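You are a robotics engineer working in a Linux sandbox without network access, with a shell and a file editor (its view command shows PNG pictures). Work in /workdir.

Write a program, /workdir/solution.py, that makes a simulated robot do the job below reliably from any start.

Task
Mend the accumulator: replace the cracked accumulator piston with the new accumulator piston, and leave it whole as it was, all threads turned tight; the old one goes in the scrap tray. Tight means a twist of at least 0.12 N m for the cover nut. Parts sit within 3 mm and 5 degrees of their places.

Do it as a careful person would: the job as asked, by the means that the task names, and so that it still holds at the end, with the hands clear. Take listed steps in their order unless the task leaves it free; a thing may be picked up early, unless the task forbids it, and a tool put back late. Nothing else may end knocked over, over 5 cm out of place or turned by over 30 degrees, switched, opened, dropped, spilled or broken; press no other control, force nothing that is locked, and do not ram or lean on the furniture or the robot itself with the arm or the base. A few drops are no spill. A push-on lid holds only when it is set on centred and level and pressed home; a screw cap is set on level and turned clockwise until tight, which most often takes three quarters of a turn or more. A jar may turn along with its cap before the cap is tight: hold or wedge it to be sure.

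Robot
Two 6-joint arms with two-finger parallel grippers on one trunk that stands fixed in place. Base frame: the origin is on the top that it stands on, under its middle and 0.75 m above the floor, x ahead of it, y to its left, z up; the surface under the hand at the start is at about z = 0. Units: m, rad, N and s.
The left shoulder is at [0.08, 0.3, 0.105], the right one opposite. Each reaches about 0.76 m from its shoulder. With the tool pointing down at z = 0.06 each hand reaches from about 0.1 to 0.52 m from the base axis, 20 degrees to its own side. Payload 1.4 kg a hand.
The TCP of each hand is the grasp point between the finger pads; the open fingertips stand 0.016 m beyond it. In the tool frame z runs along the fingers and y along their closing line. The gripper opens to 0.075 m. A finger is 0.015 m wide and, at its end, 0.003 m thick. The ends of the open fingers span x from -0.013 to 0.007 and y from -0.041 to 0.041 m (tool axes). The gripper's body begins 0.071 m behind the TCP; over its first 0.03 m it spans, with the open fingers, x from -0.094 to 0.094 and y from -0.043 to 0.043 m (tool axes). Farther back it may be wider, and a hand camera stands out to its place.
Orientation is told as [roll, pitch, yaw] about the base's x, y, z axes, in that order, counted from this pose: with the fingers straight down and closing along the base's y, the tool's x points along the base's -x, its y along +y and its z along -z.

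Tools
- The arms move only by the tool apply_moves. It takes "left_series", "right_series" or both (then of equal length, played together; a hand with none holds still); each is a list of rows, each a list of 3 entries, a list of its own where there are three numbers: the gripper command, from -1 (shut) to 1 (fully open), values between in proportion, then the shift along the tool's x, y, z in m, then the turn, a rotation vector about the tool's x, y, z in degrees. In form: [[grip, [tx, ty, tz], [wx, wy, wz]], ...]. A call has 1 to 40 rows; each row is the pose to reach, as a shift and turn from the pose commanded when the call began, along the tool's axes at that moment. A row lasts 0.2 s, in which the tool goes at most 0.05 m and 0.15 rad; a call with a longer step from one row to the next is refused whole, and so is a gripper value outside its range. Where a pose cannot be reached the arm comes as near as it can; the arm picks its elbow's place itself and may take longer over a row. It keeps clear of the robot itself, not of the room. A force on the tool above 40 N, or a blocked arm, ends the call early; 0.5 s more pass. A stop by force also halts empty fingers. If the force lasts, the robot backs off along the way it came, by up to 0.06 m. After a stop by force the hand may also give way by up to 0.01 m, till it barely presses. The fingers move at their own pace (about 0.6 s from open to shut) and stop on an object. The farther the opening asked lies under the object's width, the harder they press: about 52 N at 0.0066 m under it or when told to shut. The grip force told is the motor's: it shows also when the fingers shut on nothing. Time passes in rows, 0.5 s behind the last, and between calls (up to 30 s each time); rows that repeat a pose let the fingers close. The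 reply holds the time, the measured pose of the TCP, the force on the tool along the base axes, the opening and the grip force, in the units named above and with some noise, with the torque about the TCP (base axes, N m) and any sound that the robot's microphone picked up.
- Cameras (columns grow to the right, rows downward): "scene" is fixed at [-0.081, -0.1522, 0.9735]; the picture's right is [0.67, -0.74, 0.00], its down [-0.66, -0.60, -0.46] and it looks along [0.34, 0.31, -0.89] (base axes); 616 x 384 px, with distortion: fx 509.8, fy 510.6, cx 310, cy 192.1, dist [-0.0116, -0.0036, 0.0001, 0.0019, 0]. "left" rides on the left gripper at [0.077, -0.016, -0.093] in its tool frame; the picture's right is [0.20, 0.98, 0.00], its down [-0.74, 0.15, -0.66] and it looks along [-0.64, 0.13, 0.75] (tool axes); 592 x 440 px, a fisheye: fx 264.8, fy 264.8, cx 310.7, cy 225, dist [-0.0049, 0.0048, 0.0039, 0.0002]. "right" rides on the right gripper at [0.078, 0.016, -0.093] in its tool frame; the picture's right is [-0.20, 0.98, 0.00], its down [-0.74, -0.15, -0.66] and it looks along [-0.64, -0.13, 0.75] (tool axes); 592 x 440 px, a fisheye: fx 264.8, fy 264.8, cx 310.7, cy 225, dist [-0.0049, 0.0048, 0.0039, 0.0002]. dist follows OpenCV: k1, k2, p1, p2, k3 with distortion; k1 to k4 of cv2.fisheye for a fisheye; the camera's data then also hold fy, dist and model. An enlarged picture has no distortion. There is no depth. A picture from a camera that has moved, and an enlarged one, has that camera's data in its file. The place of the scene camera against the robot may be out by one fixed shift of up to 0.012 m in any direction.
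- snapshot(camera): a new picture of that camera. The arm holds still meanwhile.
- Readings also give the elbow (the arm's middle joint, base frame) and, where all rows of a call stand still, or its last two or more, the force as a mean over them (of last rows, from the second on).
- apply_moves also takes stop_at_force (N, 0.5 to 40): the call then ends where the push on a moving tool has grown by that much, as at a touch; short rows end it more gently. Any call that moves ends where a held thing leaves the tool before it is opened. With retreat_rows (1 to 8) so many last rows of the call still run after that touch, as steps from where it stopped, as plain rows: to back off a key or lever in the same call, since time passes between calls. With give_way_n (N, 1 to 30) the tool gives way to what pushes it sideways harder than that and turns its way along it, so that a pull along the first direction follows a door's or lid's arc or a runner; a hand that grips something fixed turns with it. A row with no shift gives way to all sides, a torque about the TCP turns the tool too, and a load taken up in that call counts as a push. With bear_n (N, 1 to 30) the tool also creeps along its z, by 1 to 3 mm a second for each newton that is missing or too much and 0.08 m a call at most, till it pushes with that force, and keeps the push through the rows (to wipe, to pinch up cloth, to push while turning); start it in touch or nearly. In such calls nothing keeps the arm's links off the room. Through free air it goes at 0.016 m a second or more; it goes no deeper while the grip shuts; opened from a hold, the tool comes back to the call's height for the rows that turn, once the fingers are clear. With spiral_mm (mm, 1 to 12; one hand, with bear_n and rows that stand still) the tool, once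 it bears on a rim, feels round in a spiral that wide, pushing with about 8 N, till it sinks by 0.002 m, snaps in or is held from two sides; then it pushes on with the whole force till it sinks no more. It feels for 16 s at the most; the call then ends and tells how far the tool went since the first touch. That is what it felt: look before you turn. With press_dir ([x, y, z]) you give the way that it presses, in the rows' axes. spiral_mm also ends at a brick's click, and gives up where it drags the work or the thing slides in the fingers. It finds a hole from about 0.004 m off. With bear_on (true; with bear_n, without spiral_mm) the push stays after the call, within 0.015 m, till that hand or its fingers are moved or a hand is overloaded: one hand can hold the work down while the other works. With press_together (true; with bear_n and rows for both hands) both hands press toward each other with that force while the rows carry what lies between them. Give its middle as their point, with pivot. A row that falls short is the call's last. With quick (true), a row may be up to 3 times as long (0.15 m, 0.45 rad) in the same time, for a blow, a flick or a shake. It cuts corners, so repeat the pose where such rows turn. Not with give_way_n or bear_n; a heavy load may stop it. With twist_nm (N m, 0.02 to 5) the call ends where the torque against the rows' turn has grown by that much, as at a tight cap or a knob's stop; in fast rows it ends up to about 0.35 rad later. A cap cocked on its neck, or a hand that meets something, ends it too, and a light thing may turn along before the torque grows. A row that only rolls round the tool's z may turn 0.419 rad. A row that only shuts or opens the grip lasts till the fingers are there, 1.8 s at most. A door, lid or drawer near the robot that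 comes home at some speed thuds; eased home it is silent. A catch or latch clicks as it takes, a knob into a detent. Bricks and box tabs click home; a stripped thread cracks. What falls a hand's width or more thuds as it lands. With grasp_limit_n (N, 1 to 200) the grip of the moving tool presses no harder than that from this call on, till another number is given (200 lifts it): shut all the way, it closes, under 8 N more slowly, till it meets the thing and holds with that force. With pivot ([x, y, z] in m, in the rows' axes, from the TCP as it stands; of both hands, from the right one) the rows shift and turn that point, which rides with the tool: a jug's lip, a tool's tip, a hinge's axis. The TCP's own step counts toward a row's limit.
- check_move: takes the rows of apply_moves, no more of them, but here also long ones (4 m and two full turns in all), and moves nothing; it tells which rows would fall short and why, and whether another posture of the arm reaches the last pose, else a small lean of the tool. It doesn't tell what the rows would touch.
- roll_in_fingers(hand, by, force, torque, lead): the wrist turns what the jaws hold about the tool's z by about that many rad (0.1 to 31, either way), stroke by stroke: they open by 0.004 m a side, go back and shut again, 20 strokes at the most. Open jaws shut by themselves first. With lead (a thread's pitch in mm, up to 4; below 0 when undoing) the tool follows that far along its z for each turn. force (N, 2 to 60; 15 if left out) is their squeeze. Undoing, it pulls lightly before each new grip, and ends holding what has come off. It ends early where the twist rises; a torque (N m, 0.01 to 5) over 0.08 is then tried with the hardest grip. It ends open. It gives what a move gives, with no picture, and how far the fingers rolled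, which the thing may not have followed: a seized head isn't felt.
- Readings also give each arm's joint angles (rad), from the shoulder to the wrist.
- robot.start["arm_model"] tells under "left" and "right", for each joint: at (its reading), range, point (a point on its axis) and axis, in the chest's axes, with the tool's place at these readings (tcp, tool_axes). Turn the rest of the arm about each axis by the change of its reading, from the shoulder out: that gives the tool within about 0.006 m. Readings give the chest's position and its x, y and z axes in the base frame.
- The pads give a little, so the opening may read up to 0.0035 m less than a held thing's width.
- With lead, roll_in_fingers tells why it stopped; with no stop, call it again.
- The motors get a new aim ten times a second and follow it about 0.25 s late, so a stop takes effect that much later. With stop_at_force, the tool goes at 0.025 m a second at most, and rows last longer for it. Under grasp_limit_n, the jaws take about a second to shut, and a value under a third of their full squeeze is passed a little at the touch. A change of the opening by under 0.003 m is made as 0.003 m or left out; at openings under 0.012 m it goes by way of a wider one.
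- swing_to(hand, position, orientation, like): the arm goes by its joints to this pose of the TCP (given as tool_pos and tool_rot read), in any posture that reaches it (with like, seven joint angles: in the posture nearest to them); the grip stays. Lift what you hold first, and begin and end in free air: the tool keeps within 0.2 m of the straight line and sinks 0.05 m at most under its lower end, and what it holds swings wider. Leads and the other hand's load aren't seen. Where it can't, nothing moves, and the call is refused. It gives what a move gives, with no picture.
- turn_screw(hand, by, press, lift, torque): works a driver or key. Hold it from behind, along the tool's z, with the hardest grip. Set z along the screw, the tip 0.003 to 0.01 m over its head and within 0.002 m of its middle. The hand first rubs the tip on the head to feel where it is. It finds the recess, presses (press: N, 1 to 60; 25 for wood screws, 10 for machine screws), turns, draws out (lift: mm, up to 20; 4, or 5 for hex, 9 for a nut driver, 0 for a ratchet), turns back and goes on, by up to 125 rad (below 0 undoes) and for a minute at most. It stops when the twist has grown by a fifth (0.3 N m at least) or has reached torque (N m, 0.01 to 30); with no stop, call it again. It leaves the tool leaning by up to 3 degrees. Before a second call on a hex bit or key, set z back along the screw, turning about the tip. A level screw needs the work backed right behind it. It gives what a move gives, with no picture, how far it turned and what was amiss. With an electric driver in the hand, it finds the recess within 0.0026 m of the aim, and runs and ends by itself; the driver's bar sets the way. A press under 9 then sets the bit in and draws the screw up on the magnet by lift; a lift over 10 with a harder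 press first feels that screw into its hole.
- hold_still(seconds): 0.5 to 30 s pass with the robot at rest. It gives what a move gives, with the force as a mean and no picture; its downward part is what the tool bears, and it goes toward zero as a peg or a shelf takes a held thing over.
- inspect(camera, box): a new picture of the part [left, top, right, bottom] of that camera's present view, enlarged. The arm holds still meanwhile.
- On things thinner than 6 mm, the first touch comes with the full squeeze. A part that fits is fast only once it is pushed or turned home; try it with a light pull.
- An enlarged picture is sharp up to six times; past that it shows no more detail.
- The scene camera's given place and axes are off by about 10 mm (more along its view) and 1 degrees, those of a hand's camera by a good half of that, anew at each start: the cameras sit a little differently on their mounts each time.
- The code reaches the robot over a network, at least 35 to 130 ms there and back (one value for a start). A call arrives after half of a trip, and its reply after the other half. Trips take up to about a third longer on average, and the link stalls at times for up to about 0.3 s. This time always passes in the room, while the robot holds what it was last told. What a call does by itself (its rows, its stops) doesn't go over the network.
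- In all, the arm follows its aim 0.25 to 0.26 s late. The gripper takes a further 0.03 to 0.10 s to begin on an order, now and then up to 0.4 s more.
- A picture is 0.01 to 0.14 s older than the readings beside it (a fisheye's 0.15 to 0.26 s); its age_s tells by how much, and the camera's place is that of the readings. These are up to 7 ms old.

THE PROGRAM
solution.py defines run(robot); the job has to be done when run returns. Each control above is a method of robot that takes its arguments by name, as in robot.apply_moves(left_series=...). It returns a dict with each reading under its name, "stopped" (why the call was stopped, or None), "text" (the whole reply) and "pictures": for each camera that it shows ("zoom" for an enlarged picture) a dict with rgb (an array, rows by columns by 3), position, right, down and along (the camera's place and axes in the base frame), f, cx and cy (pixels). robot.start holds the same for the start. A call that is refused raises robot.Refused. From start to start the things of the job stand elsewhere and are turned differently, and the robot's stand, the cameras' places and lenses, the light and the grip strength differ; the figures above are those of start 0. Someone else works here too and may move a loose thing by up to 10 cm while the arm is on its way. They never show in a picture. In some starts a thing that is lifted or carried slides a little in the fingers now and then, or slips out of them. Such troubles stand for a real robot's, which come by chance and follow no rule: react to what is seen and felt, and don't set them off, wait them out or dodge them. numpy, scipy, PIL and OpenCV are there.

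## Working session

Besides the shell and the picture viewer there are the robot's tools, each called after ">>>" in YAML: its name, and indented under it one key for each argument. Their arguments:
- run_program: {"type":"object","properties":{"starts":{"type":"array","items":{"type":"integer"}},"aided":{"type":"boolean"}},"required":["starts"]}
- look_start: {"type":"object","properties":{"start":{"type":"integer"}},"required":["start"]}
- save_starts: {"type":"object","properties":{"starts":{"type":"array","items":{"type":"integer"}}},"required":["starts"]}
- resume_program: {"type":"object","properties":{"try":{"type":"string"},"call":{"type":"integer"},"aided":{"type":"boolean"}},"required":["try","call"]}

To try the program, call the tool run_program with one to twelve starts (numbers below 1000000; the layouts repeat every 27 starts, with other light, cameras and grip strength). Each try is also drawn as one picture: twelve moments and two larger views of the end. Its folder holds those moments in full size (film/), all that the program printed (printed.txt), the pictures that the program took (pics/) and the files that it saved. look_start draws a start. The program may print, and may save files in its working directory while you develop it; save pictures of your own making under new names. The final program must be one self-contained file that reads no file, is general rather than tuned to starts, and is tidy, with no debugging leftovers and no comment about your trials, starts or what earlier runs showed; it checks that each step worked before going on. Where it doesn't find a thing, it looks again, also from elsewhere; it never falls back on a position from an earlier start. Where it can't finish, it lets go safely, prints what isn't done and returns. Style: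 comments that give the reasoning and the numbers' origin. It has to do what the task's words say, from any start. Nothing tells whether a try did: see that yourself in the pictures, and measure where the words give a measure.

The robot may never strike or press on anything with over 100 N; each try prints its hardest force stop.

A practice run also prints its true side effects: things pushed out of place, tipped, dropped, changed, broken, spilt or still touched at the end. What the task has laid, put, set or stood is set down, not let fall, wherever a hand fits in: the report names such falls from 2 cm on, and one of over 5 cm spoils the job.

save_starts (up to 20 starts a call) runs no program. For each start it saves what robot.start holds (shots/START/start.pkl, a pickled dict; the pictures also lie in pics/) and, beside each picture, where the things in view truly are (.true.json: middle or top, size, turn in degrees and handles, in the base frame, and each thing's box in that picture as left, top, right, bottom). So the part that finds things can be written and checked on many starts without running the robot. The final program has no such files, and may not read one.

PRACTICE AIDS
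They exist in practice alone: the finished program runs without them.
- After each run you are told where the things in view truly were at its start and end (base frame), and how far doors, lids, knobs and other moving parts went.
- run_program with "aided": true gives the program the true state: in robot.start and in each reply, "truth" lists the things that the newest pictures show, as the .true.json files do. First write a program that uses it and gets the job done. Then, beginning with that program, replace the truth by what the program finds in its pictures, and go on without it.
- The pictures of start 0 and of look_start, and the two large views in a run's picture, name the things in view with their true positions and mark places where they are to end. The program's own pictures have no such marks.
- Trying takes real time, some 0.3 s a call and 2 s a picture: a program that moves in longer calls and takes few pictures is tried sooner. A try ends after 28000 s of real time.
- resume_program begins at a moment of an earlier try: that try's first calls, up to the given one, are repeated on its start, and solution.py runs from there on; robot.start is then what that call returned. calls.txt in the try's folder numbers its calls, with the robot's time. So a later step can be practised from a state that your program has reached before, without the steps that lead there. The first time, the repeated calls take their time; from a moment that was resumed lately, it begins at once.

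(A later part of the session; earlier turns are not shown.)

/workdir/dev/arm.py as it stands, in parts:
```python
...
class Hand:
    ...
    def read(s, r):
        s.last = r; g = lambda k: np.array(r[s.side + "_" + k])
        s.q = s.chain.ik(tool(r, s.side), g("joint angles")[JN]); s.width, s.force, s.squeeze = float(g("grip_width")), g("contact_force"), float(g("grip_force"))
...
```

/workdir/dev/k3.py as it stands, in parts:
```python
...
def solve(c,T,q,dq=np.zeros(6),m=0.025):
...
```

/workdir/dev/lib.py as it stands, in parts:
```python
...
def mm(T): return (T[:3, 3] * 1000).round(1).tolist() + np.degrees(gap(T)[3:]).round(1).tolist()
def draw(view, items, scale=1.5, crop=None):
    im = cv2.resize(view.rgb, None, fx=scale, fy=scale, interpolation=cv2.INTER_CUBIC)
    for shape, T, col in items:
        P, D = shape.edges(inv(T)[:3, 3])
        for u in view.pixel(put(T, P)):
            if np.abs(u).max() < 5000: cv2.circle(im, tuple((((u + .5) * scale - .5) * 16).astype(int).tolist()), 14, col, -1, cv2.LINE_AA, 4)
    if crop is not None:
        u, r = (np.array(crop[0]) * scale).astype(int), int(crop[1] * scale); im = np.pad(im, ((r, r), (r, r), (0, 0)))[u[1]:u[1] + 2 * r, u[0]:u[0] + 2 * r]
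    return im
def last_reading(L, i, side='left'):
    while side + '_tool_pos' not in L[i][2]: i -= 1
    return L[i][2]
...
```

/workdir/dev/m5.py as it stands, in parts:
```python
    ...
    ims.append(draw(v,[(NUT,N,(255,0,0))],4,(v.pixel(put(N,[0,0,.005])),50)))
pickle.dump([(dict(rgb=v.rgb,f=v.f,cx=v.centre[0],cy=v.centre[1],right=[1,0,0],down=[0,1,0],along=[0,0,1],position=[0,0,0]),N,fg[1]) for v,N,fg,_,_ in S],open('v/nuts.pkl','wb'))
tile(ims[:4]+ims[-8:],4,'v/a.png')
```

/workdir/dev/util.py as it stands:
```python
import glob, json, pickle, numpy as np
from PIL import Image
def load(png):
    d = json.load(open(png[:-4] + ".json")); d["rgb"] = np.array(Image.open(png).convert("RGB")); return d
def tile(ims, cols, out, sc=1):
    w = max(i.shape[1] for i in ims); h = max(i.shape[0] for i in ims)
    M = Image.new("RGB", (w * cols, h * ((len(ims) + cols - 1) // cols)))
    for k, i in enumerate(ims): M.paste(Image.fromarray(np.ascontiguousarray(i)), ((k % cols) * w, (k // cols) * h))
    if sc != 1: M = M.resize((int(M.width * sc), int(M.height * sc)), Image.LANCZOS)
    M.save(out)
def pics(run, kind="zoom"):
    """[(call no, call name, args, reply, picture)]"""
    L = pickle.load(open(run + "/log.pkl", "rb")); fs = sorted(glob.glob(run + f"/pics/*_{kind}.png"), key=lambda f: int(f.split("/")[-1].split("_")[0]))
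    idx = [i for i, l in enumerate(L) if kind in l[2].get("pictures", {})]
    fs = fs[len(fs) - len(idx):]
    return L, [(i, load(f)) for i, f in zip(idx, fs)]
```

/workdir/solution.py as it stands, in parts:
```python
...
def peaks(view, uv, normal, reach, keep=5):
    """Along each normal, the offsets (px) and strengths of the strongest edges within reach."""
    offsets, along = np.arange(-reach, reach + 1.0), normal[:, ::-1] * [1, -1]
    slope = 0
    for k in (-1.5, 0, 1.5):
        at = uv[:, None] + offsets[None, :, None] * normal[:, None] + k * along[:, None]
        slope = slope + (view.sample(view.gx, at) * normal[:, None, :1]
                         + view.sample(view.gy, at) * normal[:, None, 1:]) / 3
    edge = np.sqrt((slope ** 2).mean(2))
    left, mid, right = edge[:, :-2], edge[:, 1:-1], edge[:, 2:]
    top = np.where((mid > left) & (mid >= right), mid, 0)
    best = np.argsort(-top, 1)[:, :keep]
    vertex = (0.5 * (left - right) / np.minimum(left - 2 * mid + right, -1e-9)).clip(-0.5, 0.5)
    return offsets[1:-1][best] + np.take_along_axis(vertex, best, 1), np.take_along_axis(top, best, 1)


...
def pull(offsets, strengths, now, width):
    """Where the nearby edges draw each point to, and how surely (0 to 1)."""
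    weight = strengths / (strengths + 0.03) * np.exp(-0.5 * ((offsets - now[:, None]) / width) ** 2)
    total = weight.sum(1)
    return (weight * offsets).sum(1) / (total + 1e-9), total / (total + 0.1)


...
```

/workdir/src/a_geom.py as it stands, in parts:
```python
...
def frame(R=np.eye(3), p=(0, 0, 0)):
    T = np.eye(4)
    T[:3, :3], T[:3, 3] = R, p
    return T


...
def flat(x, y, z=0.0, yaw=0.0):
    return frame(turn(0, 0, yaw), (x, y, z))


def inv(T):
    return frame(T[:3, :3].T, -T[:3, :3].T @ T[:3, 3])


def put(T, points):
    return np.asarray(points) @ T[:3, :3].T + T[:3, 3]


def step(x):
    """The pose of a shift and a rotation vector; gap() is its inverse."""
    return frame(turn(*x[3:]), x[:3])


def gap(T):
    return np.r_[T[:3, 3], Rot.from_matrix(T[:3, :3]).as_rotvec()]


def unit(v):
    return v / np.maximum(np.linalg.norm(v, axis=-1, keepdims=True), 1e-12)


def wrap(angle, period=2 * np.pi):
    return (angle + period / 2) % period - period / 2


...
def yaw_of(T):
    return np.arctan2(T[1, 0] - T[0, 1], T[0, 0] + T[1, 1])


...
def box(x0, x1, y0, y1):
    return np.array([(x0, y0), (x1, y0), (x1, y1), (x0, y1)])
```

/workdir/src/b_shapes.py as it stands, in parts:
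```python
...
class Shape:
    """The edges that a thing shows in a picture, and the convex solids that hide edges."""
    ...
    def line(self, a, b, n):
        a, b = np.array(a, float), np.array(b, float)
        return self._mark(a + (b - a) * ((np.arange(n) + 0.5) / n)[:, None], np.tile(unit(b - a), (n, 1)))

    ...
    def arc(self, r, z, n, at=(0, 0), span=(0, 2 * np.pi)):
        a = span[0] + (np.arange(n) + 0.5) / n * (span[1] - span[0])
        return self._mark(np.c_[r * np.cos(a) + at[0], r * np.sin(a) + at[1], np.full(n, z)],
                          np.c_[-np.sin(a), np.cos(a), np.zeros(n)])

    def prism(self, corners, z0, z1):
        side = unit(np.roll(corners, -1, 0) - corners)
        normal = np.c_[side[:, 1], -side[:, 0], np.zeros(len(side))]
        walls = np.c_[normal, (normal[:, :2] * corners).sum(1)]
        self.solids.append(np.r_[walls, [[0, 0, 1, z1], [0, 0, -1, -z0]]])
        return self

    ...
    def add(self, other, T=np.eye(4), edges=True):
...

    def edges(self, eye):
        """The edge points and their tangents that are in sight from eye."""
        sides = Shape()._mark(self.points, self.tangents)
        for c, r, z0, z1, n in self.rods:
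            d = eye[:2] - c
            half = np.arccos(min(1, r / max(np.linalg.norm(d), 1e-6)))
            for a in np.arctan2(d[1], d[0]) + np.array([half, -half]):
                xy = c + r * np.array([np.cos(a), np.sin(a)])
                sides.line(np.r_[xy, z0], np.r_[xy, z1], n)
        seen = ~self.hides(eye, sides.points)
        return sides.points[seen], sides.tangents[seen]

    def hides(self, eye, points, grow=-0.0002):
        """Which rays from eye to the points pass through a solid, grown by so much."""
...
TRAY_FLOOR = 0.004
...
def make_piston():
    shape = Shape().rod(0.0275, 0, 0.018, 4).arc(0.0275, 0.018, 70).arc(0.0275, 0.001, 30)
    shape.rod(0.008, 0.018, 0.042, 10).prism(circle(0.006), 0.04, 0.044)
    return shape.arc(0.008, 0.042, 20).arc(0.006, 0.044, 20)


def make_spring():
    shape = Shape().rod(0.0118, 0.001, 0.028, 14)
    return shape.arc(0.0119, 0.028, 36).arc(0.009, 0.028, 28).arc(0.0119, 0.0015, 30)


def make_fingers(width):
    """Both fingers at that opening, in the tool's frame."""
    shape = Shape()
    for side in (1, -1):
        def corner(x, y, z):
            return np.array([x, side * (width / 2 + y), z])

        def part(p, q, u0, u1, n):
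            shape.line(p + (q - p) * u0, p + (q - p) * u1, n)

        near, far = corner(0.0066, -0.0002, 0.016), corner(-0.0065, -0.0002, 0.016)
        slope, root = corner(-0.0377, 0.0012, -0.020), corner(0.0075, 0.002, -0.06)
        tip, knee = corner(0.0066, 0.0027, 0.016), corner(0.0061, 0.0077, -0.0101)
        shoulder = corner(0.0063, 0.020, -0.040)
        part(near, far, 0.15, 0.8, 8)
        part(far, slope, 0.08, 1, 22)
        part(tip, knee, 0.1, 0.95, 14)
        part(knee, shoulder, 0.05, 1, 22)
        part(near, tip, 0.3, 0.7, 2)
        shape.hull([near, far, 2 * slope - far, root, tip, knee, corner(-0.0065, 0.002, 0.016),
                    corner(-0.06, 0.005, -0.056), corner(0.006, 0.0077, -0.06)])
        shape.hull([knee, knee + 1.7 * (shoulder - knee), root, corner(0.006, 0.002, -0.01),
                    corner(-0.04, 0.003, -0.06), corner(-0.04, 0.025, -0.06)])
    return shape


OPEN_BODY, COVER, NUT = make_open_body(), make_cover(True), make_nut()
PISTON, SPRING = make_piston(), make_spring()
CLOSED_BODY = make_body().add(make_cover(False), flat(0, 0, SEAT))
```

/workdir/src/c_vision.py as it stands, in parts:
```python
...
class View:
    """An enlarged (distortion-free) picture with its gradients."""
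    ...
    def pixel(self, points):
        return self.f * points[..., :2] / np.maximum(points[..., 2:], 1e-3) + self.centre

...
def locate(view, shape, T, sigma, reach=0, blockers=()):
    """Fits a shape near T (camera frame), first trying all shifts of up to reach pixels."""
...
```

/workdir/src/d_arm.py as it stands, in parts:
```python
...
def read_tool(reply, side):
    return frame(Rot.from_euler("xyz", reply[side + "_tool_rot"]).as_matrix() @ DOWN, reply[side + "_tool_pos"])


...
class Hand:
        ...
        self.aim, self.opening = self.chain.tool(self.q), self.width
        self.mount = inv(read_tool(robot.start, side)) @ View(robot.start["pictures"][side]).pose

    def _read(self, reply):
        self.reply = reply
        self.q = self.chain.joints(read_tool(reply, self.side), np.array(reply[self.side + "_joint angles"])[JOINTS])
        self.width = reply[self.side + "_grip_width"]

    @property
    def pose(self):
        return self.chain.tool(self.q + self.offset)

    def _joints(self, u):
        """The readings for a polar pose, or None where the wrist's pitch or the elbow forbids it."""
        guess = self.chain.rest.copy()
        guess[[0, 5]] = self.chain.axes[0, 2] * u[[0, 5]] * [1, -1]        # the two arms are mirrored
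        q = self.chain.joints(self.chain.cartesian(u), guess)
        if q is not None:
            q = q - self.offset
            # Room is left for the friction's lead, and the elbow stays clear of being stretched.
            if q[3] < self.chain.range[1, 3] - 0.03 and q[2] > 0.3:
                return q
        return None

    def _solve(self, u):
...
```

View /workdir/v/a.png

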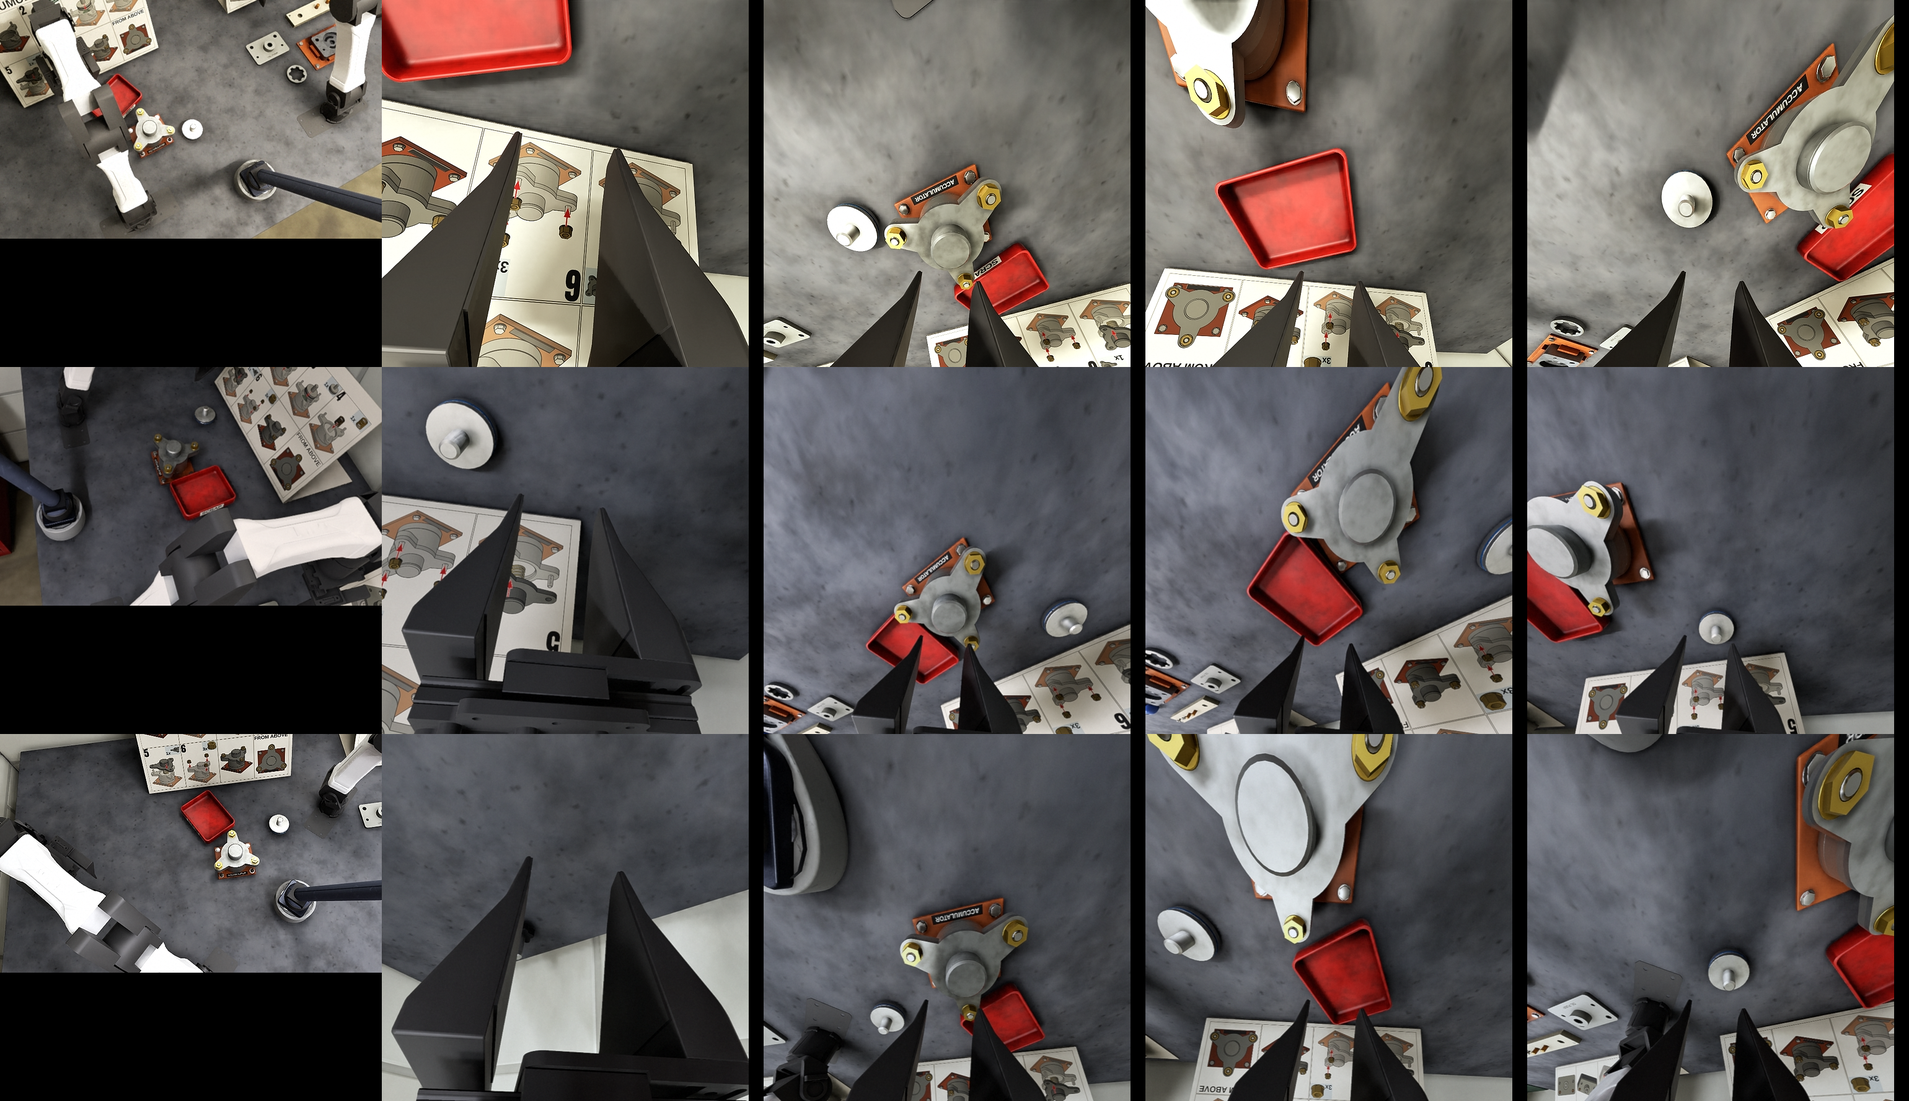

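```bash
cd /workdir && python3 - <<'EOF'
exec(open('/workdir/dev/lib.py').read())
for s in range(27):
    st=pickle.load(open(f'shots/{s}/start.pkl','rb')); o=[]
    for side in ('left','right'):
        p=st['pictures'][side]; M=inv(read_tool(st,side))@View(p).pose
        o.append('%s %s f %.0f c %.0f %.0f %s'%((M[:3,3]*1e3).round(0),M[:3,2].round(2),p['f'],p['cx'],p['cy'],p['rgb'].shape[:2]))
    if s in (0,3,9,16,17,20,25): print(s,*o)
ims=[]
for s in (16,3):
    L,P=pics(f'runs/019_start{s}'); st=pickle.load(open(f'shots/{s}/start.pkl','rb'))
    M=inv(read_tool(st,'left'))@View(st['pictures']['left']).pose
    for k in (1,2,3):
        i,p=P[k]; v=View(p); r=last_reading(L,i); Mi=inv(read_tool(r,'left'))@v.pose
        ims.append(draw(v,[(make_fingers(r['left_grip_width']),inv(Mi),(0,255,0))],1)); print(s,mm(Mi),mm(M),p['cx'],p['cy'])
tile(ims,3,'v/a.png',0.8)
EOF
```

```text
0 [ 77. -15. -94.] [-0.64  0.13  0.75] f 265 c 311 225 (440, 592) [ 78.  16. -94.] [-0.64 -0.13  0.75] f 265 c 311 225 (440, 592)
3 [ 78. -16. -94.] [-0.64  0.13  0.75] f 265 c 311 225 (440, 592) [ 77.  16. -94.] [-0.64 -0.13  0.75] f 265 c 311 225 (440, 592)
9 [ 78. -17. -94.] [-0.64  0.13  0.75] f 265 c 311 225 (440, 592) [ 77.  16. -94.] [-0.64 -0.13  0.75] f 265 c 311 225 (440, 592)
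16 [ 77. -16. -94.] [-0.64  0.13  0.75] f 265 c 311 225 (440, 592) [ 77.  16. -94.] [-0.64 -0.13  0.75] f 265 c 311 225 (440, 592)
17 [ 78. -17. -93.] [-0.65  0.13  0.75] f 265 c 311 225 (440, 592) [ 77.  16. -94.] [-0.64 -0.13  0.75] f 265 c 311 225 (440, 592)
20 [ 77. -17. -94.] [-0.64  0.13  0.75] f 265 c 311 225 (440, 592) [ 77.  16. -94.] [-0.64 -0.13  0.75] f 265 c 311 225 (440, 592)
25 [ 79. -16. -94.] [-0.64  0.13  0.76] f 265 c 311 225 (440, 592) [ 78.  16. -94.] [-0.64 -0.13  0.76] f 265 c 311 225 (440, 592)
16 [76.3, -16.2, -93.8, -34.4, -27.9, 74.7] [76.5, -16.2, -93.6, -34.4, -27.9, 74.7] 297.5 263.2
16 [76.6, -16.3, -93.6, -34.4, -27.9, 74.7] [76.5, -16.2, -93.6, -34.4, -27.9, 74.7] 297.5 263.2
16 [76.6, -16.1, -93.8, -34.4, -27.9, 74.8] [76.5, -16.2, -93.6, -34.4, -27.9, 74.7] 297.5 263.2
3 [78.5, -16.3, -93.4, -34.4, -28.0, 74.7] [78.4, -16.5, -93.7, -34.4, -28.0, 74.7] 297.5 263.2
3 [78.5, -16.3, -93.4, -34.4, -28.0, 74.7] [78.4, -16.5, -93.7, -34.4, -28.0, 74.7] 297.5 263.2
3 [78.4, -16.3, -93.3, -34.4, -28.0, 74.7] [78.4, -16.5, -93.7, -34.4, -28.0, 74.7] 297.5 263.2
```

View /workdir/v/a.png

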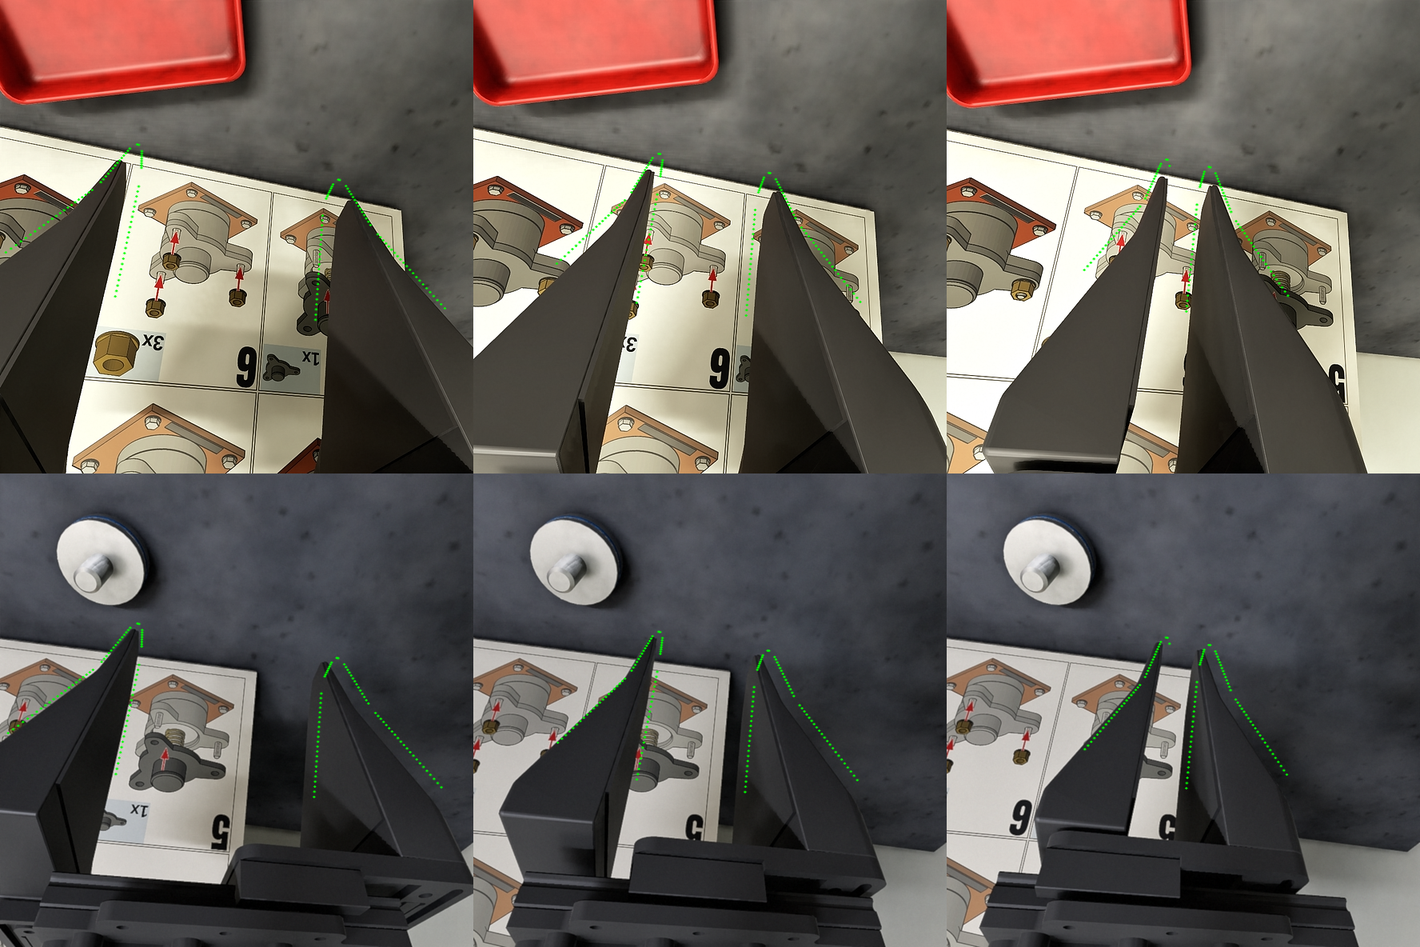

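```bash
cd /workdir && python3 - <<'EOF'
s=open('src/b_shapes.py').read()
s=s.replace('''def make_fingers(width):''','''def make_tray():
    shape = Shape().prism(box(-0.064, 0.064, -0.049, 0.049), 0, TRAY_FLOOR)
    for k in range(4):
        a, b = (0.065, 0.05) if k % 2 else (0.05, 0.065)
        wall = Shape().prism(box(0.006 - a, a - 0.006, b - 0.004, b - 0.001), 0, 0.027)
        wall.line((0.01 - a, b, 0.027), (a - 0.01, b, 0.027), 24).arc(0.01, 0.027, 4, (a - 0.01, b - 0.01), (0, np.pi / 2))
        shape.add(wall, flat(0, 0, 0, (k + 1) * np.pi / 2))
    return shape


def make_fingers(width):''').replace('PISTON, SPRING = make_piston(), make_spring()','PISTON, SPRING, TRAY = make_piston(), make_spring(), make_tray()')
open('src/b_shapes.py','w').write(s)
EOF
cat > dev/m7.py <<'EOF'
exec(open('/workdir/dev/lib.py').read())
ims=[]
for s in (16,3,9,0,5,18):
    L,P=pics(f'runs/019_start{s}'); i,p=P[7]; v=View(p)
    t=[t for t in L[i][2]['truth'] if t['name']=='scrap tray' and 'centre' in t][0]
    W=flat(*t['centre'][:2],0,np.radians(t['yaw']))
    T,q=locate(v,TRAY,inv(v.pose)@W,(.02,.02,.02,.05,.05,.1),40); print(s,q,mm(inv(W)@v.pose@T))
    ims.append(draw(v,[(TRAY,T,(0,255,0))],2.2,(v.pixel(T[:3,3]),140)))
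tile(ims,3,'v/a.png')
EOF
python3 dev/m7.py
```

```text
16 0.8549492845633363 [2.5, -10.6, -15.5, 0.5, 0.2, -2.1]
3 0.8844797995110457 [4.8, -12.1, -7.9, 0.7, -0.8, 0.8]
9 0.8499799133810464 [-3.0, -14.0, -1.3, -1.2, 0.9, 0.9]
0 0.8850134946760863 [-5.4, -6.6, 3.7, 0.3, 0.0, -0.1]
5 0.8726889885695094 [4.5, -15.3, 2.7, -0.6, 1.8, 2.9]
18 0.8794374848586449 [-22.4, -18.4, -23.0, -3.1, 3.2, 0.9]
```

View /workdir/v/a.png

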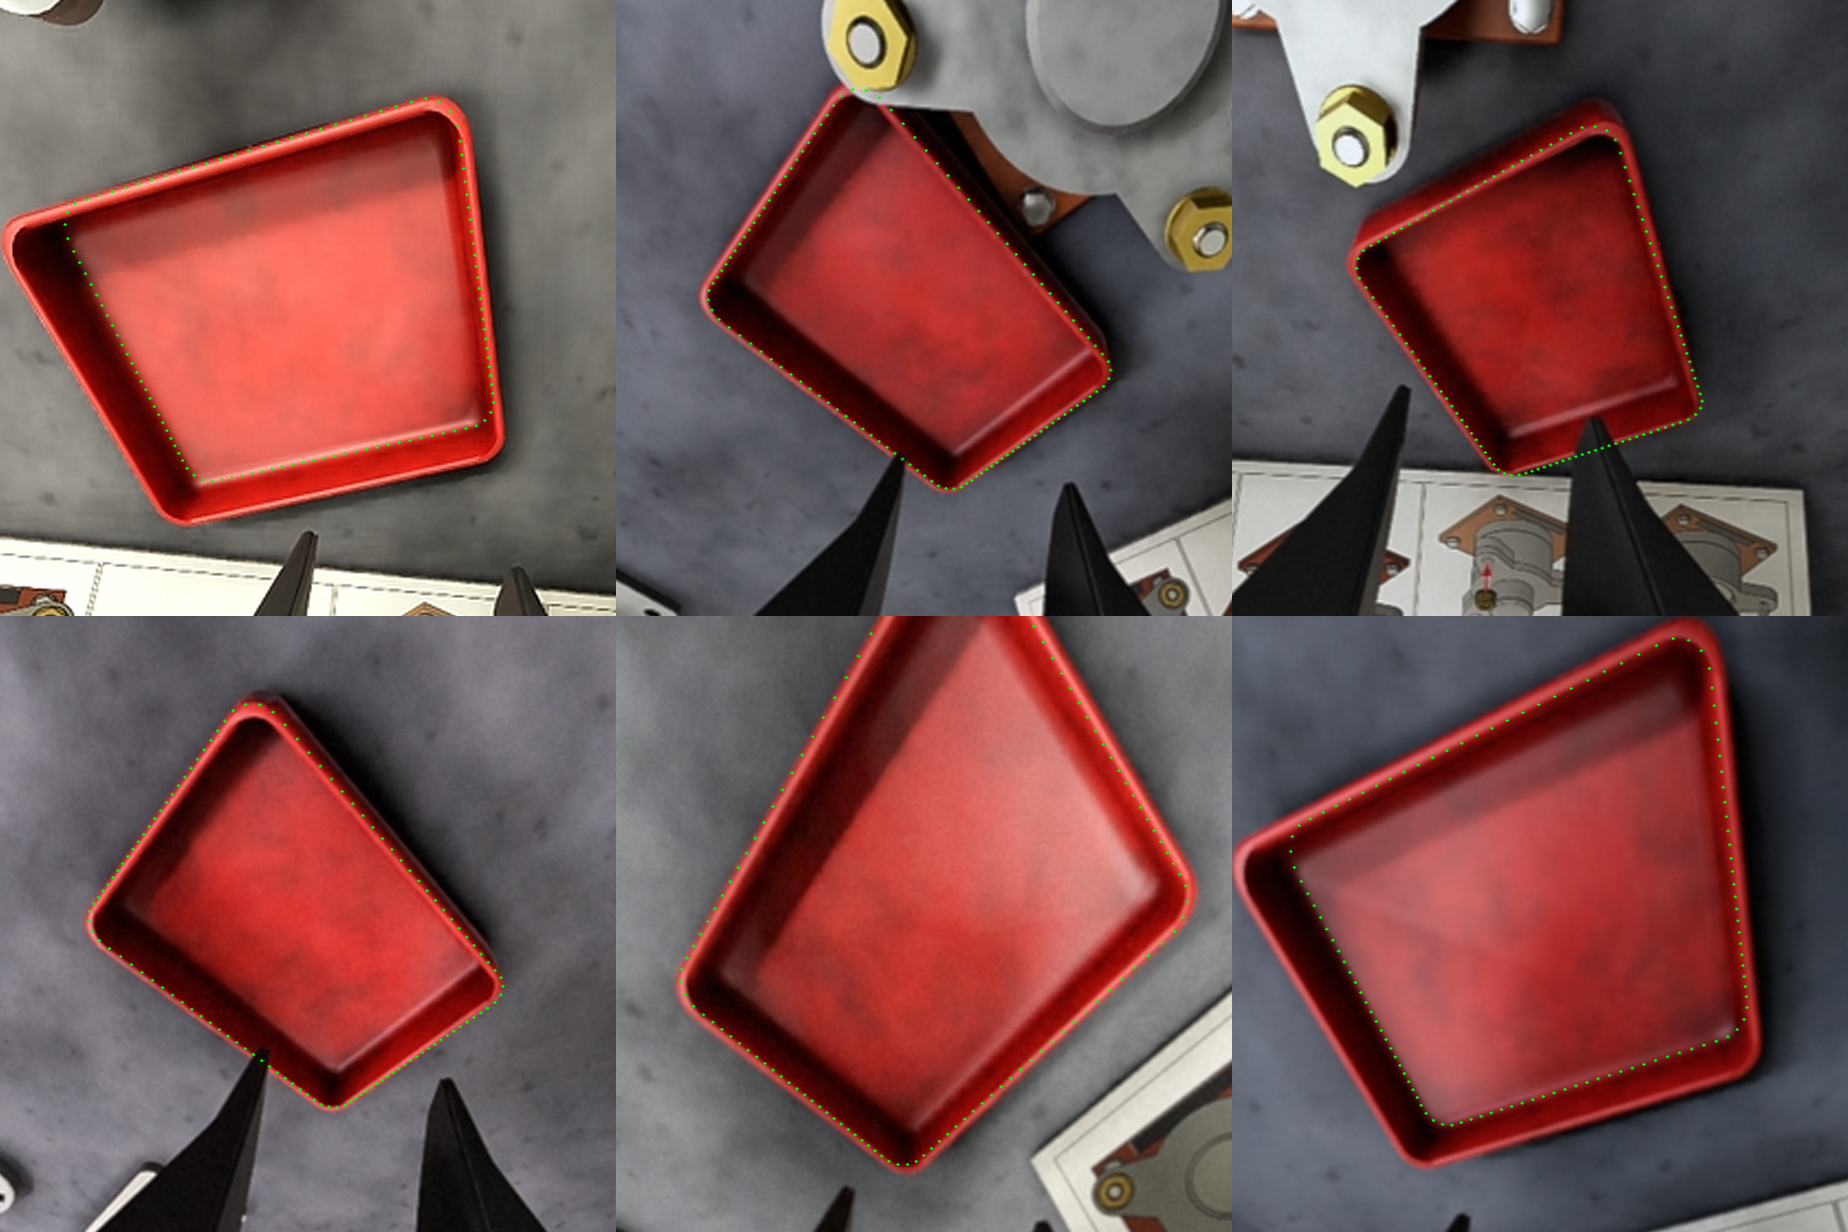

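```bash
cd /workdir && cp -r src src_old && cat > src/c_vision.py <<'EOF'

# ---------------------------------------------------------------- finding outlines in pictures


class View:
    """A picture with its gradients. pose is the camera's; blockers (shape, pose) hide what is behind."""

    def __init__(self, picture, pose=None):
        self.rgb, self.f = picture["rgb"], picture["f"]
        self.centre, self.size = np.array([picture["cx"], picture["cy"]]), np.array(self.rgb.shape[1::-1])
        self.pose, self.blockers = camera_pose(picture) if pose is None else pose, []
        self.smooth = cv2.GaussianBlur(self.rgb.astype(np.float32), (0, 0), 0.8)
        # Contrast is taken against the local brightness, so that edges in shadow count alike.
        level = 32 * (cv2.blur(self.smooth.mean(2), (31, 31))[..., None] + 25)
        self.gx, self.gy = cv2.Scharr(self.smooth, -1, 1, 0) / level, cv2.Scharr(self.smooth, -1, 0, 1) / level

    def pixel(self, points):
        p = (points - self.pose[:3, 3]) @ self.pose[:3, :3]
        return self.f * p[..., :2] / np.maximum(p[..., 2:], 1e-3) + self.centre

    def shows(self, points, grow=0.0006):
        uv = self.pixel(points)
        seen = (uv > 3).all(-1) & (uv < self.size - 4).all(-1)
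        for shape, T in self.blockers:
            seen &= ~shape.hides(put(inv(T), self.pose[:3, 3]), put(inv(T), points), grow)
        return seen

    def outline(self, shape, T):
        """The edge points (the shape's own frame) that face the camera, their pixels and normals."""
        points, tangents = shape.edges(put(inv(T), self.pose[:3, 3]))
        uv = self.pixel(put(T, points))
        return points, uv, unit(self.pixel(put(T, points + 1e-4 * tangents)) - uv)[:, ::-1] * [1, -1]

    def colours(self):
        """Brightness, redness and yellowness against the table's grey, which takes out light and cast."""
        grey = self.smooth.mean(2)
        level = np.percentile(grey, 40)             # the table is the commonest thing, and a dark one
        table = np.median(self.smooth[np.abs(grey - level) <= 0.2 * level], axis=0)
        r, g, b = np.moveaxis((self.smooth + 4) / (table + 4), 2, 0)
        return (r + g + b) / 3, (r - g) / (r + g + b), (g - b) / (r + g + b)

    def edge_maps(self, slack):
        """For eight directions, how surely such an edge passes within slack pixels."""
        maps, disc = [], cv2.getStructuringElement(cv2.MORPH_ELLIPSE, (2 * round(slack) + 1,) * 2)
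        for angle in np.arange(8) * np.pi / 8:
            c, s = float(np.cos(angle)), float(np.sin(angle))
            across, along = self.gx * c + self.gy * s, self.gy * c - self.gx * s
            edge = np.maximum(np.sqrt((across ** 2).mean(2)) - 2 * np.sqrt((along ** 2).mean(2)), 0) ** 2
            maps.append(cv2.GaussianBlur(cv2.dilate(edge / (edge + 0.025 ** 2), disc), (0, 0), 0.7 * slack))
        return maps


def camera_pose(picture):
    U, _, V = np.linalg.svd(np.array([picture["right"], picture["down"], picture["along"]]).T)
    return frame(U @ V, picture["position"])


def sample(image, uv):
    return cv2.remap(image, uv.astype(np.float32), None, cv2.INTER_LINEAR, borderMode=cv2.BORDER_REPLICATE)


def above(value, limit, softness):
    return np.clip(0.5 + (value - limit) / (2 * softness), 0, 1)


# How well a pixel's brightness, redness and yellowness suit each material (0 to 1).
def grey(light, red, yellow):
    return above(0.06, np.hypot(red, yellow), 0.025)


def bare(light, red, yellow):
    return grey(light, red, yellow) * above(2.0, light, 0.25)


def white(light, red, yellow):
    return grey(light, red, yellow) * above(light, 1.35, 0.2)


def brass(light, red, yellow):
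    return above(yellow, 0.07, 0.03) * above(yellow, 0.8 * red, 0.03)


def brown(light, red, yellow):
    return above(red + yellow, 0.07, 0.03) * above(0.3, red, 0.05)


def scarlet(light, red, yellow):
    return above(red, 0.15, 0.06) * above(0.07, yellow, 0.04)


def lattice(span, pitch):
    """Shifts that fill +-span along each axis."""
    axes = [np.arange(-int(s / pitch), int(s / pitch) + 1) * pitch for s in span]
    return np.stack(np.meshgrid(*axes, indexing="ij"), -1).reshape(-1, 3)


def rate(view, shape, poses, shifts, pitch, tint=None):
    """How much the picture looks like the shape (0 to 1), for each of the poses and each shift.

    The outline has to lie on edges. With a tint, the inside must also have that colour and much of
    the surround must be bare table, which rules out the parts printed on the leaflet.
    """
    middle = poses[0][:3, 3] + shifts.mean(0)
    distance = np.linalg.norm(middle - view.pose[:3, 3])
    maps = view.edge_maps(max(1.0, 0.5 * pitch * view.f / distance))
    if tint:
        colours = view.colours()
        maps += [tint(*colours), bare(*colours)]
    # What is hidden or outside the picture speaks neither for nor against.
    u, v = np.meshgrid(*(np.arange(4, n, 8) for n in view.size))
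    rays = np.c_[(np.c_[u.ravel(), v.ravel()] - view.centre) / view.f, np.ones(u.size)] @ view.pose[:3, :3].T
    reach = (put(poses[0], shape.middle)[2] - view.pose[2, 3]) / np.minimum(rays[:, 2:], -0.05)
    seen = view.shows(view.pose[:3, 3] + rays * np.abs(reach), 0.001).reshape(u.shape)
    seen = cv2.resize(seen.astype(np.uint8), tuple(view.size), interpolation=cv2.INTER_NEAREST)
    maps = np.pad(np.where(seen, np.array(maps), 0.25), ((0, 0), (1, 1), (1, 1)), constant_values=0.25)

    scores = np.zeros((len(poses), len(shifts)))
    # Which edges show is worked out once for all the shifts within about 13 degrees of view.
    cells = np.unique(np.round((shifts - shifts.mean(0)) / (0.23 * distance)), axis=0, return_inverse=True)[1].ravel()
    for cell in range(cells.max() + 1):
        some = shifts[cells == cell]

        def mean(layer, points):
            uv = np.clip(view.pixel(points + some[:, None]) + 1.5, 0, view.size + 1).astype(int)
            return maps[layer, uv[..., 1], uv[..., 0]].mean(1) if len(points) else 0.0

        for k, T in enumerate(poses):
            there = frame(p=some.mean(0)) @ T
            points, _, normal = view.outline(shape, there)
            few = slice(None, None, 1 + len(points) // 150)
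            sector = np.round(np.arctan2(normal[:, 1], normal[:, 0]) / np.pi * 8).astype(int) % 8
            score = mean(sector[few], put(T, points[few]))
            if tint:
                spokes, eye = points[few][::2] - shape.middle, put(inv(there), view.pose[:3, 3])
                rim = shape.middle + 1.1 * spokes + 0.003 * unit(spokes)
                rim = rim[~shape.hides(eye, eye + 2 * (rim - eye), 0.0015)]
                score = score * np.minimum(mean(8, put(T, shape.middle + 0.75 * spokes)) / 0.6, 1)
                score = score * np.minimum(mean(9, put(T, rim)) / 0.6, 1)
            scores[k, cells == cell] = score
    return scores


def peaks(view, uv, normal, reach, keep=5):
    """Along each normal, the offsets (px) and strengths of the strongest edges within reach."""
    offsets, along = np.arange(-reach, reach + 1.0), normal[:, ::-1] * [1, -1]
    slope = 0
    for k in (-1.5, 0, 1.5):
        at = uv[:, None] + offsets[None, :, None] * normal[:, None] + k * along[:, None]
        slope = slope + (sample(view.gx, at) * normal[:, None, :1] + sample(view.gy, at) * normal[:, None, 1:]) / 3
    edge = np.sqrt((slope ** 2).mean(2))
    left, mid, right = edge[:, :-2], edge[:, 1:-1], edge[:, 2:]
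    top = np.where((mid > left) & (mid >= right), mid, 0)
    best = np.argsort(-top, 1)[:, :keep]
    vertex = (0.5 * (left - right) / np.minimum(left - 2 * mid + right, -1e-9)).clip(-0.5, 0.5)
    return offsets[1:-1][best] + np.take_along_axis(vertex, best, 1), np.take_along_axis(top, best, 1)


def pull(offsets, strengths, now, width):
    """Where the nearby edges draw each point to, and how surely (0 to 1)."""
    weight = strengths / (strengths + 0.03) * np.exp(-0.5 * ((offsets - now[:, None]) / width) ** 2)
    total = weight.sum(1)
    return (weight * offsets).sum(1) / (total + 1e-9), total / (total + 0.1)


def fit(terms, T, sigma, first=None, widths=(5, 3.5, 2.5, 1.5, 1, 0.7)):
    """Moves a pose T till the outlines of terms (view, shape) lie on edges.

    sigma says how far it may go (shifts and turns in the shape's own axes), first is a better guess
    to begin from, and the catch narrows through widths (px). Gives the pose and the share of the
    outline that lies on a clear edge.
    """
    sigma, x = np.array(sigma), np.zeros(6) if first is None else gap(inv(T) @ first)
    for width in widths:
        marks = []
        for view, shape in terms:
            outline = view.outline(shape, T @ step(x))
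            seen = view.shows(put(T @ step(x), outline[0]))
            if seen.sum() < 12:
                return T, 0.0
            marks.append((view, *(part[seen] for part in outline)))
        found = [peaks(view, uv, normal, int(3 * width + 3)) for view, _, uv, normal in marks]
        offsets, strengths = (np.concatenate(part) for part in zip(*found))

        def moved(x):
            at = T @ step(x)
            return np.concatenate([((view.pixel(put(at, points)) - uv) * normal).sum(1)
                                   for view, points, uv, normal in marks])

        J = np.array([(moved(x + 1e-6 * e) - moved(x)) / 1e-6 for e in np.eye(6)]).T
        for _ in range(8):
            now = moved(x)
            aim, weight = pull(offsets, strengths, now, width)
            weight = weight / (2 * width + 1) ** 2
            x = x + np.linalg.solve(J.T @ (J * weight[:, None]) + np.diag(sigma ** -2),
                                    J.T @ (weight * (aim - now)) - x / sigma ** 2)
    near = np.abs(offsets - moved(x)[:, None]) < 1.5
    return T @ step(x), ((strengths * near).max(1) > 0.025).mean()


def search(view, shape, poses, shifts, pitch, sigma, tint=None, tries=3):
    """The best of all poses and shifts, fitted: its pose and its rating."""
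    scores = rate(view, shape, poses, shifts, pitch, tint)
    found = []
    for _ in range(tries):
        k, n = np.unravel_index(scores.argmax(), scores.shape)
        T, _ = fit([(view, shape)], frame(p=shifts[n]) @ poses[k], sigma)
        found.append((T, rate(view, shape, [T], np.zeros((1, 3)), 0.001, tint)[0, 0]))
        alike = [np.linalg.norm(gap(inv(poses[k]) @ P)[3:]) < 0.25 for P in poses]
        scores[np.ix_(alike, np.linalg.norm(shifts - shifts[n], axis=1) < 2.5 * pitch)] = 0
    return max(found, key=lambda result: result[1])
EOF
python3 - <<'EOF'
s=open('/workdir/src/b_shapes.py').read()
s=s.replace('''    def edges(self, eye):''','''    @property
    def middle(self):
        return np.array([0, 0, (self.points[:, 2].min() + self.points[:, 2].max()) / 2])

    def depth(self, points):
        """About how far the nearest of the points lies outside the solids."""
        return min((points @ planes[:, :3].T - planes[:, 3]).max(1).min() for planes in self.solids)

    def edges(self, eye):''')
open('/workdir/src/b_shapes.py','w').write(s)
s=open('/workdir/dev/lib.py').read()
s=s.replace('P, D = shape.edges(inv(T)[:3, 3])','P, D = shape.edges(put(inv(T), view.pose[:3, 3]))')
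open('/workdir/dev/lib.py','w').write(s)
EOF
cat > dev/s1.py <<'EOF'
exec(open('/workdir/dev/lib.py').read())
import time
def tr(t,n): return [x for x in t if x['name']==n and 'centre' in x]
for s in map(int,sys.argv[1:]):
    st=pickle.load(open(f'shots/{s}/start.pkl','rb')); t=json.load(open(glob.glob(f'shots/{s}/pics/*scene.true.json')[0])); t=t if isinstance(t,list) else t['things']
    v=View(st['pictures']['scene']); c=np.mean([x['centre'] for x in tr(t,'cover nut')],0); ya=np.radians(tr(t,'accumulator cover')[0]['yaw']+90)
    t0=time.time(); sg=(.005,.005,.002,.01,.01,.1)
    A,q=search(v,CLOSED_BODY,[flat(.26,0,0,a) for a in np.arange(60)*np.pi/30],lattice((.2,.35,0),.005),.005,sg,tries=4); t1=time.time()
    e=(A[:2,3]-c[:2]); out='%d acc %.2f e %s yaw %.0f'%(s,q,(e*1e3).round(),np.degrees(wrap(yaw_of(A)-ya)))
    v.blockers=[(CLOSED_BODY,A)]
    T,q=search(v,TRAY,[flat(.26,0,0,a) for a in np.arange(30)*np.pi/30],lattice((.26,.42,0),.006),.006,sg,scarlet); x=tr(t,'scrap tray')[0]
    out+=' | tray %.2f e %s yaw %.0f'%(q,((T[:2,3]-x['centre'][:2]-e)*1e3).round(),np.degrees(wrap(yaw_of(T)-np.radians(x['yaw']),np.pi))); t2=time.time()
    T,q=search(v,PISTON,[flat(.26,0,0)],lattice((.26,.42,0),.003),.003,sg,white); x=tr(t,'new accumulator piston')[0]
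    out+=' | new %.2f e %s'%(q,((T[:2,3]-x['centre'][:2]-e)*1e3).round())
    print(out,'t %.1f %.1f %.1f'%(t1-t0,t2-t1,time.time()-t2),flush=True)
EOF
export OMP_NUM_THREADS=1 OPENBLAS_NUM_THREADS=1; (python3 dev/s1.py $(seq 0 13) > v/o1.txt 2>&1 & python3 dev/s1.py $(seq 14 26) > v/o2.txt 2>&1; wait); cat v/o1.txt v/o2.txt
```

```text
0 acc 0.79 e [-14.  -1.] yaw 1 | tray 0.94 e [-1.  3.] yaw 1 | new 0.86 e [3. 2.] t 7.6 4.7 1.0
1 acc 0.78 e [-4. -5.] yaw 1 | tray 0.96 e [2. 1.] yaw 1 | new 0.87 e [ 0. -2.] t 8.4 4.7 1.0
2 acc 0.84 e [ 1. -9.] yaw -1 | tray 0.96 e [4. 1.] yaw 0 | new 0.92 e [-7.  0.] t 8.4 5.4 1.0
3 acc 0.68 e [-19. -14.] yaw 1 | tray 0.92 e [-2. -2.] yaw -0 | new 0.76 e [-6. -4.] t 9.2 4.9 1.0
4 acc 0.82 e [2. 3.] yaw 1 | tray 0.89 e [-4. -1.] yaw 1 | new 0.89 e [2. 2.] t 8.6 5.0 1.0
5 acc 0.78 e [ 3. -6.] yaw 1 | tray 0.93 e [1. 4.] yaw 1 | new 0.77 e [-5. -3.] t 7.8 5.2 1.0
6 acc 0.76 e [  3. -11.] yaw 1 | tray 0.97 e [-1.  2.] yaw -0 | new 0.83 e [-2.  2.] t 9.1 4.9 0.9
7 acc 0.82 e [ 2. -5.] yaw -0 | tray 0.94 e [ 1. -4.] yaw -2 | new 0.85 e [-2.  3.] t 6.8 4.5 0.9
8 acc 0.84 e [ 9. -7.] yaw -0 | tray 0.96 e [-4.  1.] yaw -1 | new 0.81 e [0. 0.] t 7.0 4.6 0.9
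9 acc 0.83 e [-15.  12.] yaw 0 | tray 0.94 e [-3.  1.] yaw -1 | new 0.86 e [-1.  2.] t 8.0 4.4 0.9
10 acc 0.79 e [6. 4.] yaw -0 | tray 0.91 e [-3. -1.] yaw -1 | new 0.88 e [ 1. -0.] t 7.3 4.0 0.9
11 acc 0.88 e [11. -3.] yaw -1 | tray 0.97 e [-5.  0.] yaw -1 | new 0.89 e [-3.  2.] t 7.3 4.0 0.8
12 acc 0.82 e [-9. -7.] yaw -0 | tray 0.89 e [-1.  0.] yaw 1 | new 0.87 e [-1. -1.] t 6.6 3.8 0.7
13 acc 0.67 e [ 7. -1.] yaw -2 | tray 0.27 e [-7. -1.] yaw 1 | new 0.77 e [-1. -1.] t 6.6 3.7 0.9
14 acc 0.83 e [19. 27.] yaw -0 | tray 0.93 e [-3.  1.] yaw -1 | new 0.86 e [3. 1.] t 8.8 4.7 0.9
15 acc 0.82 e [-3.  5.] yaw -1 | tray 0.95 e [-4.  0.] yaw -1 | new 0.79 e [1. 1.] t 8.1 4.9 0.9
16 acc 0.84 e [1. 5.] yaw 1 | tray 0.57 e [-9.  2.] yaw 2 | new 0.76 e [1. 1.] t 7.4 5.2 1.0
17 acc 0.83 e [3. 2.] yaw 0 | tray 0.97 e [-2. -0.] yaw -1 | new 0.90 e [0. 1.] t 9.1 5.1 1.0
18 acc 0.78 e [-13.  12.] yaw 0 | tray 0.94 e [-3. -1.] yaw 0 | new 0.88 e [-0. -0.] t 8.5 5.0 1.0
19 acc 0.82 e [ 0. -2.] yaw 1 | tray 0.96 e [ 3. -3.] yaw 0 | new 0.96 e [-4. -3.] t 9.0 5.5 1.0
20 acc 0.81 e [6. 1.] yaw -1 | tray 0.90 e [-0. -1.] yaw -1 | new 0.92 e [-5. -3.] t 7.8 5.0 1.0
21 acc 0.85 e [17. 10.] yaw 1 | tray 0.88 e [3. 5.] yaw 1 | new 0.91 e [-1. -3.] t 7.6 4.5 0.9
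22 acc 0.79 e [12. -3.] yaw -1 | tray 0.94 e [-3.  1.] yaw -1 | new 0.83 e [ 2. -2.] t 7.7 4.7 0.9
23 acc 0.80 e [7. 7.] yaw 0 | tray 0.94 e [2. 4.] yaw -0 | new 0.80 e [ 1. -3.] t 7.4 4.2 0.8
24 acc 0.86 e [-3.  2.] yaw 1 | tray 0.89 e [1. 3.] yaw 2 | new 0.91 e [ 2. -2.] t 7.3 4.3 0.9
25 acc 0.80 e [ -2. -18.] yaw -0 | tray 0.97 e [-2.  0.] yaw -1 | new 0.84 e [0. 0.] t 6.6 4.4 0.8
26 acc 0.81 e [-1. 17.] yaw 1 | tray 0.95 e [-3.  2.] yaw 0 | new 0.80 e [-3. -0.] t 6.4 3.9 0.8
```

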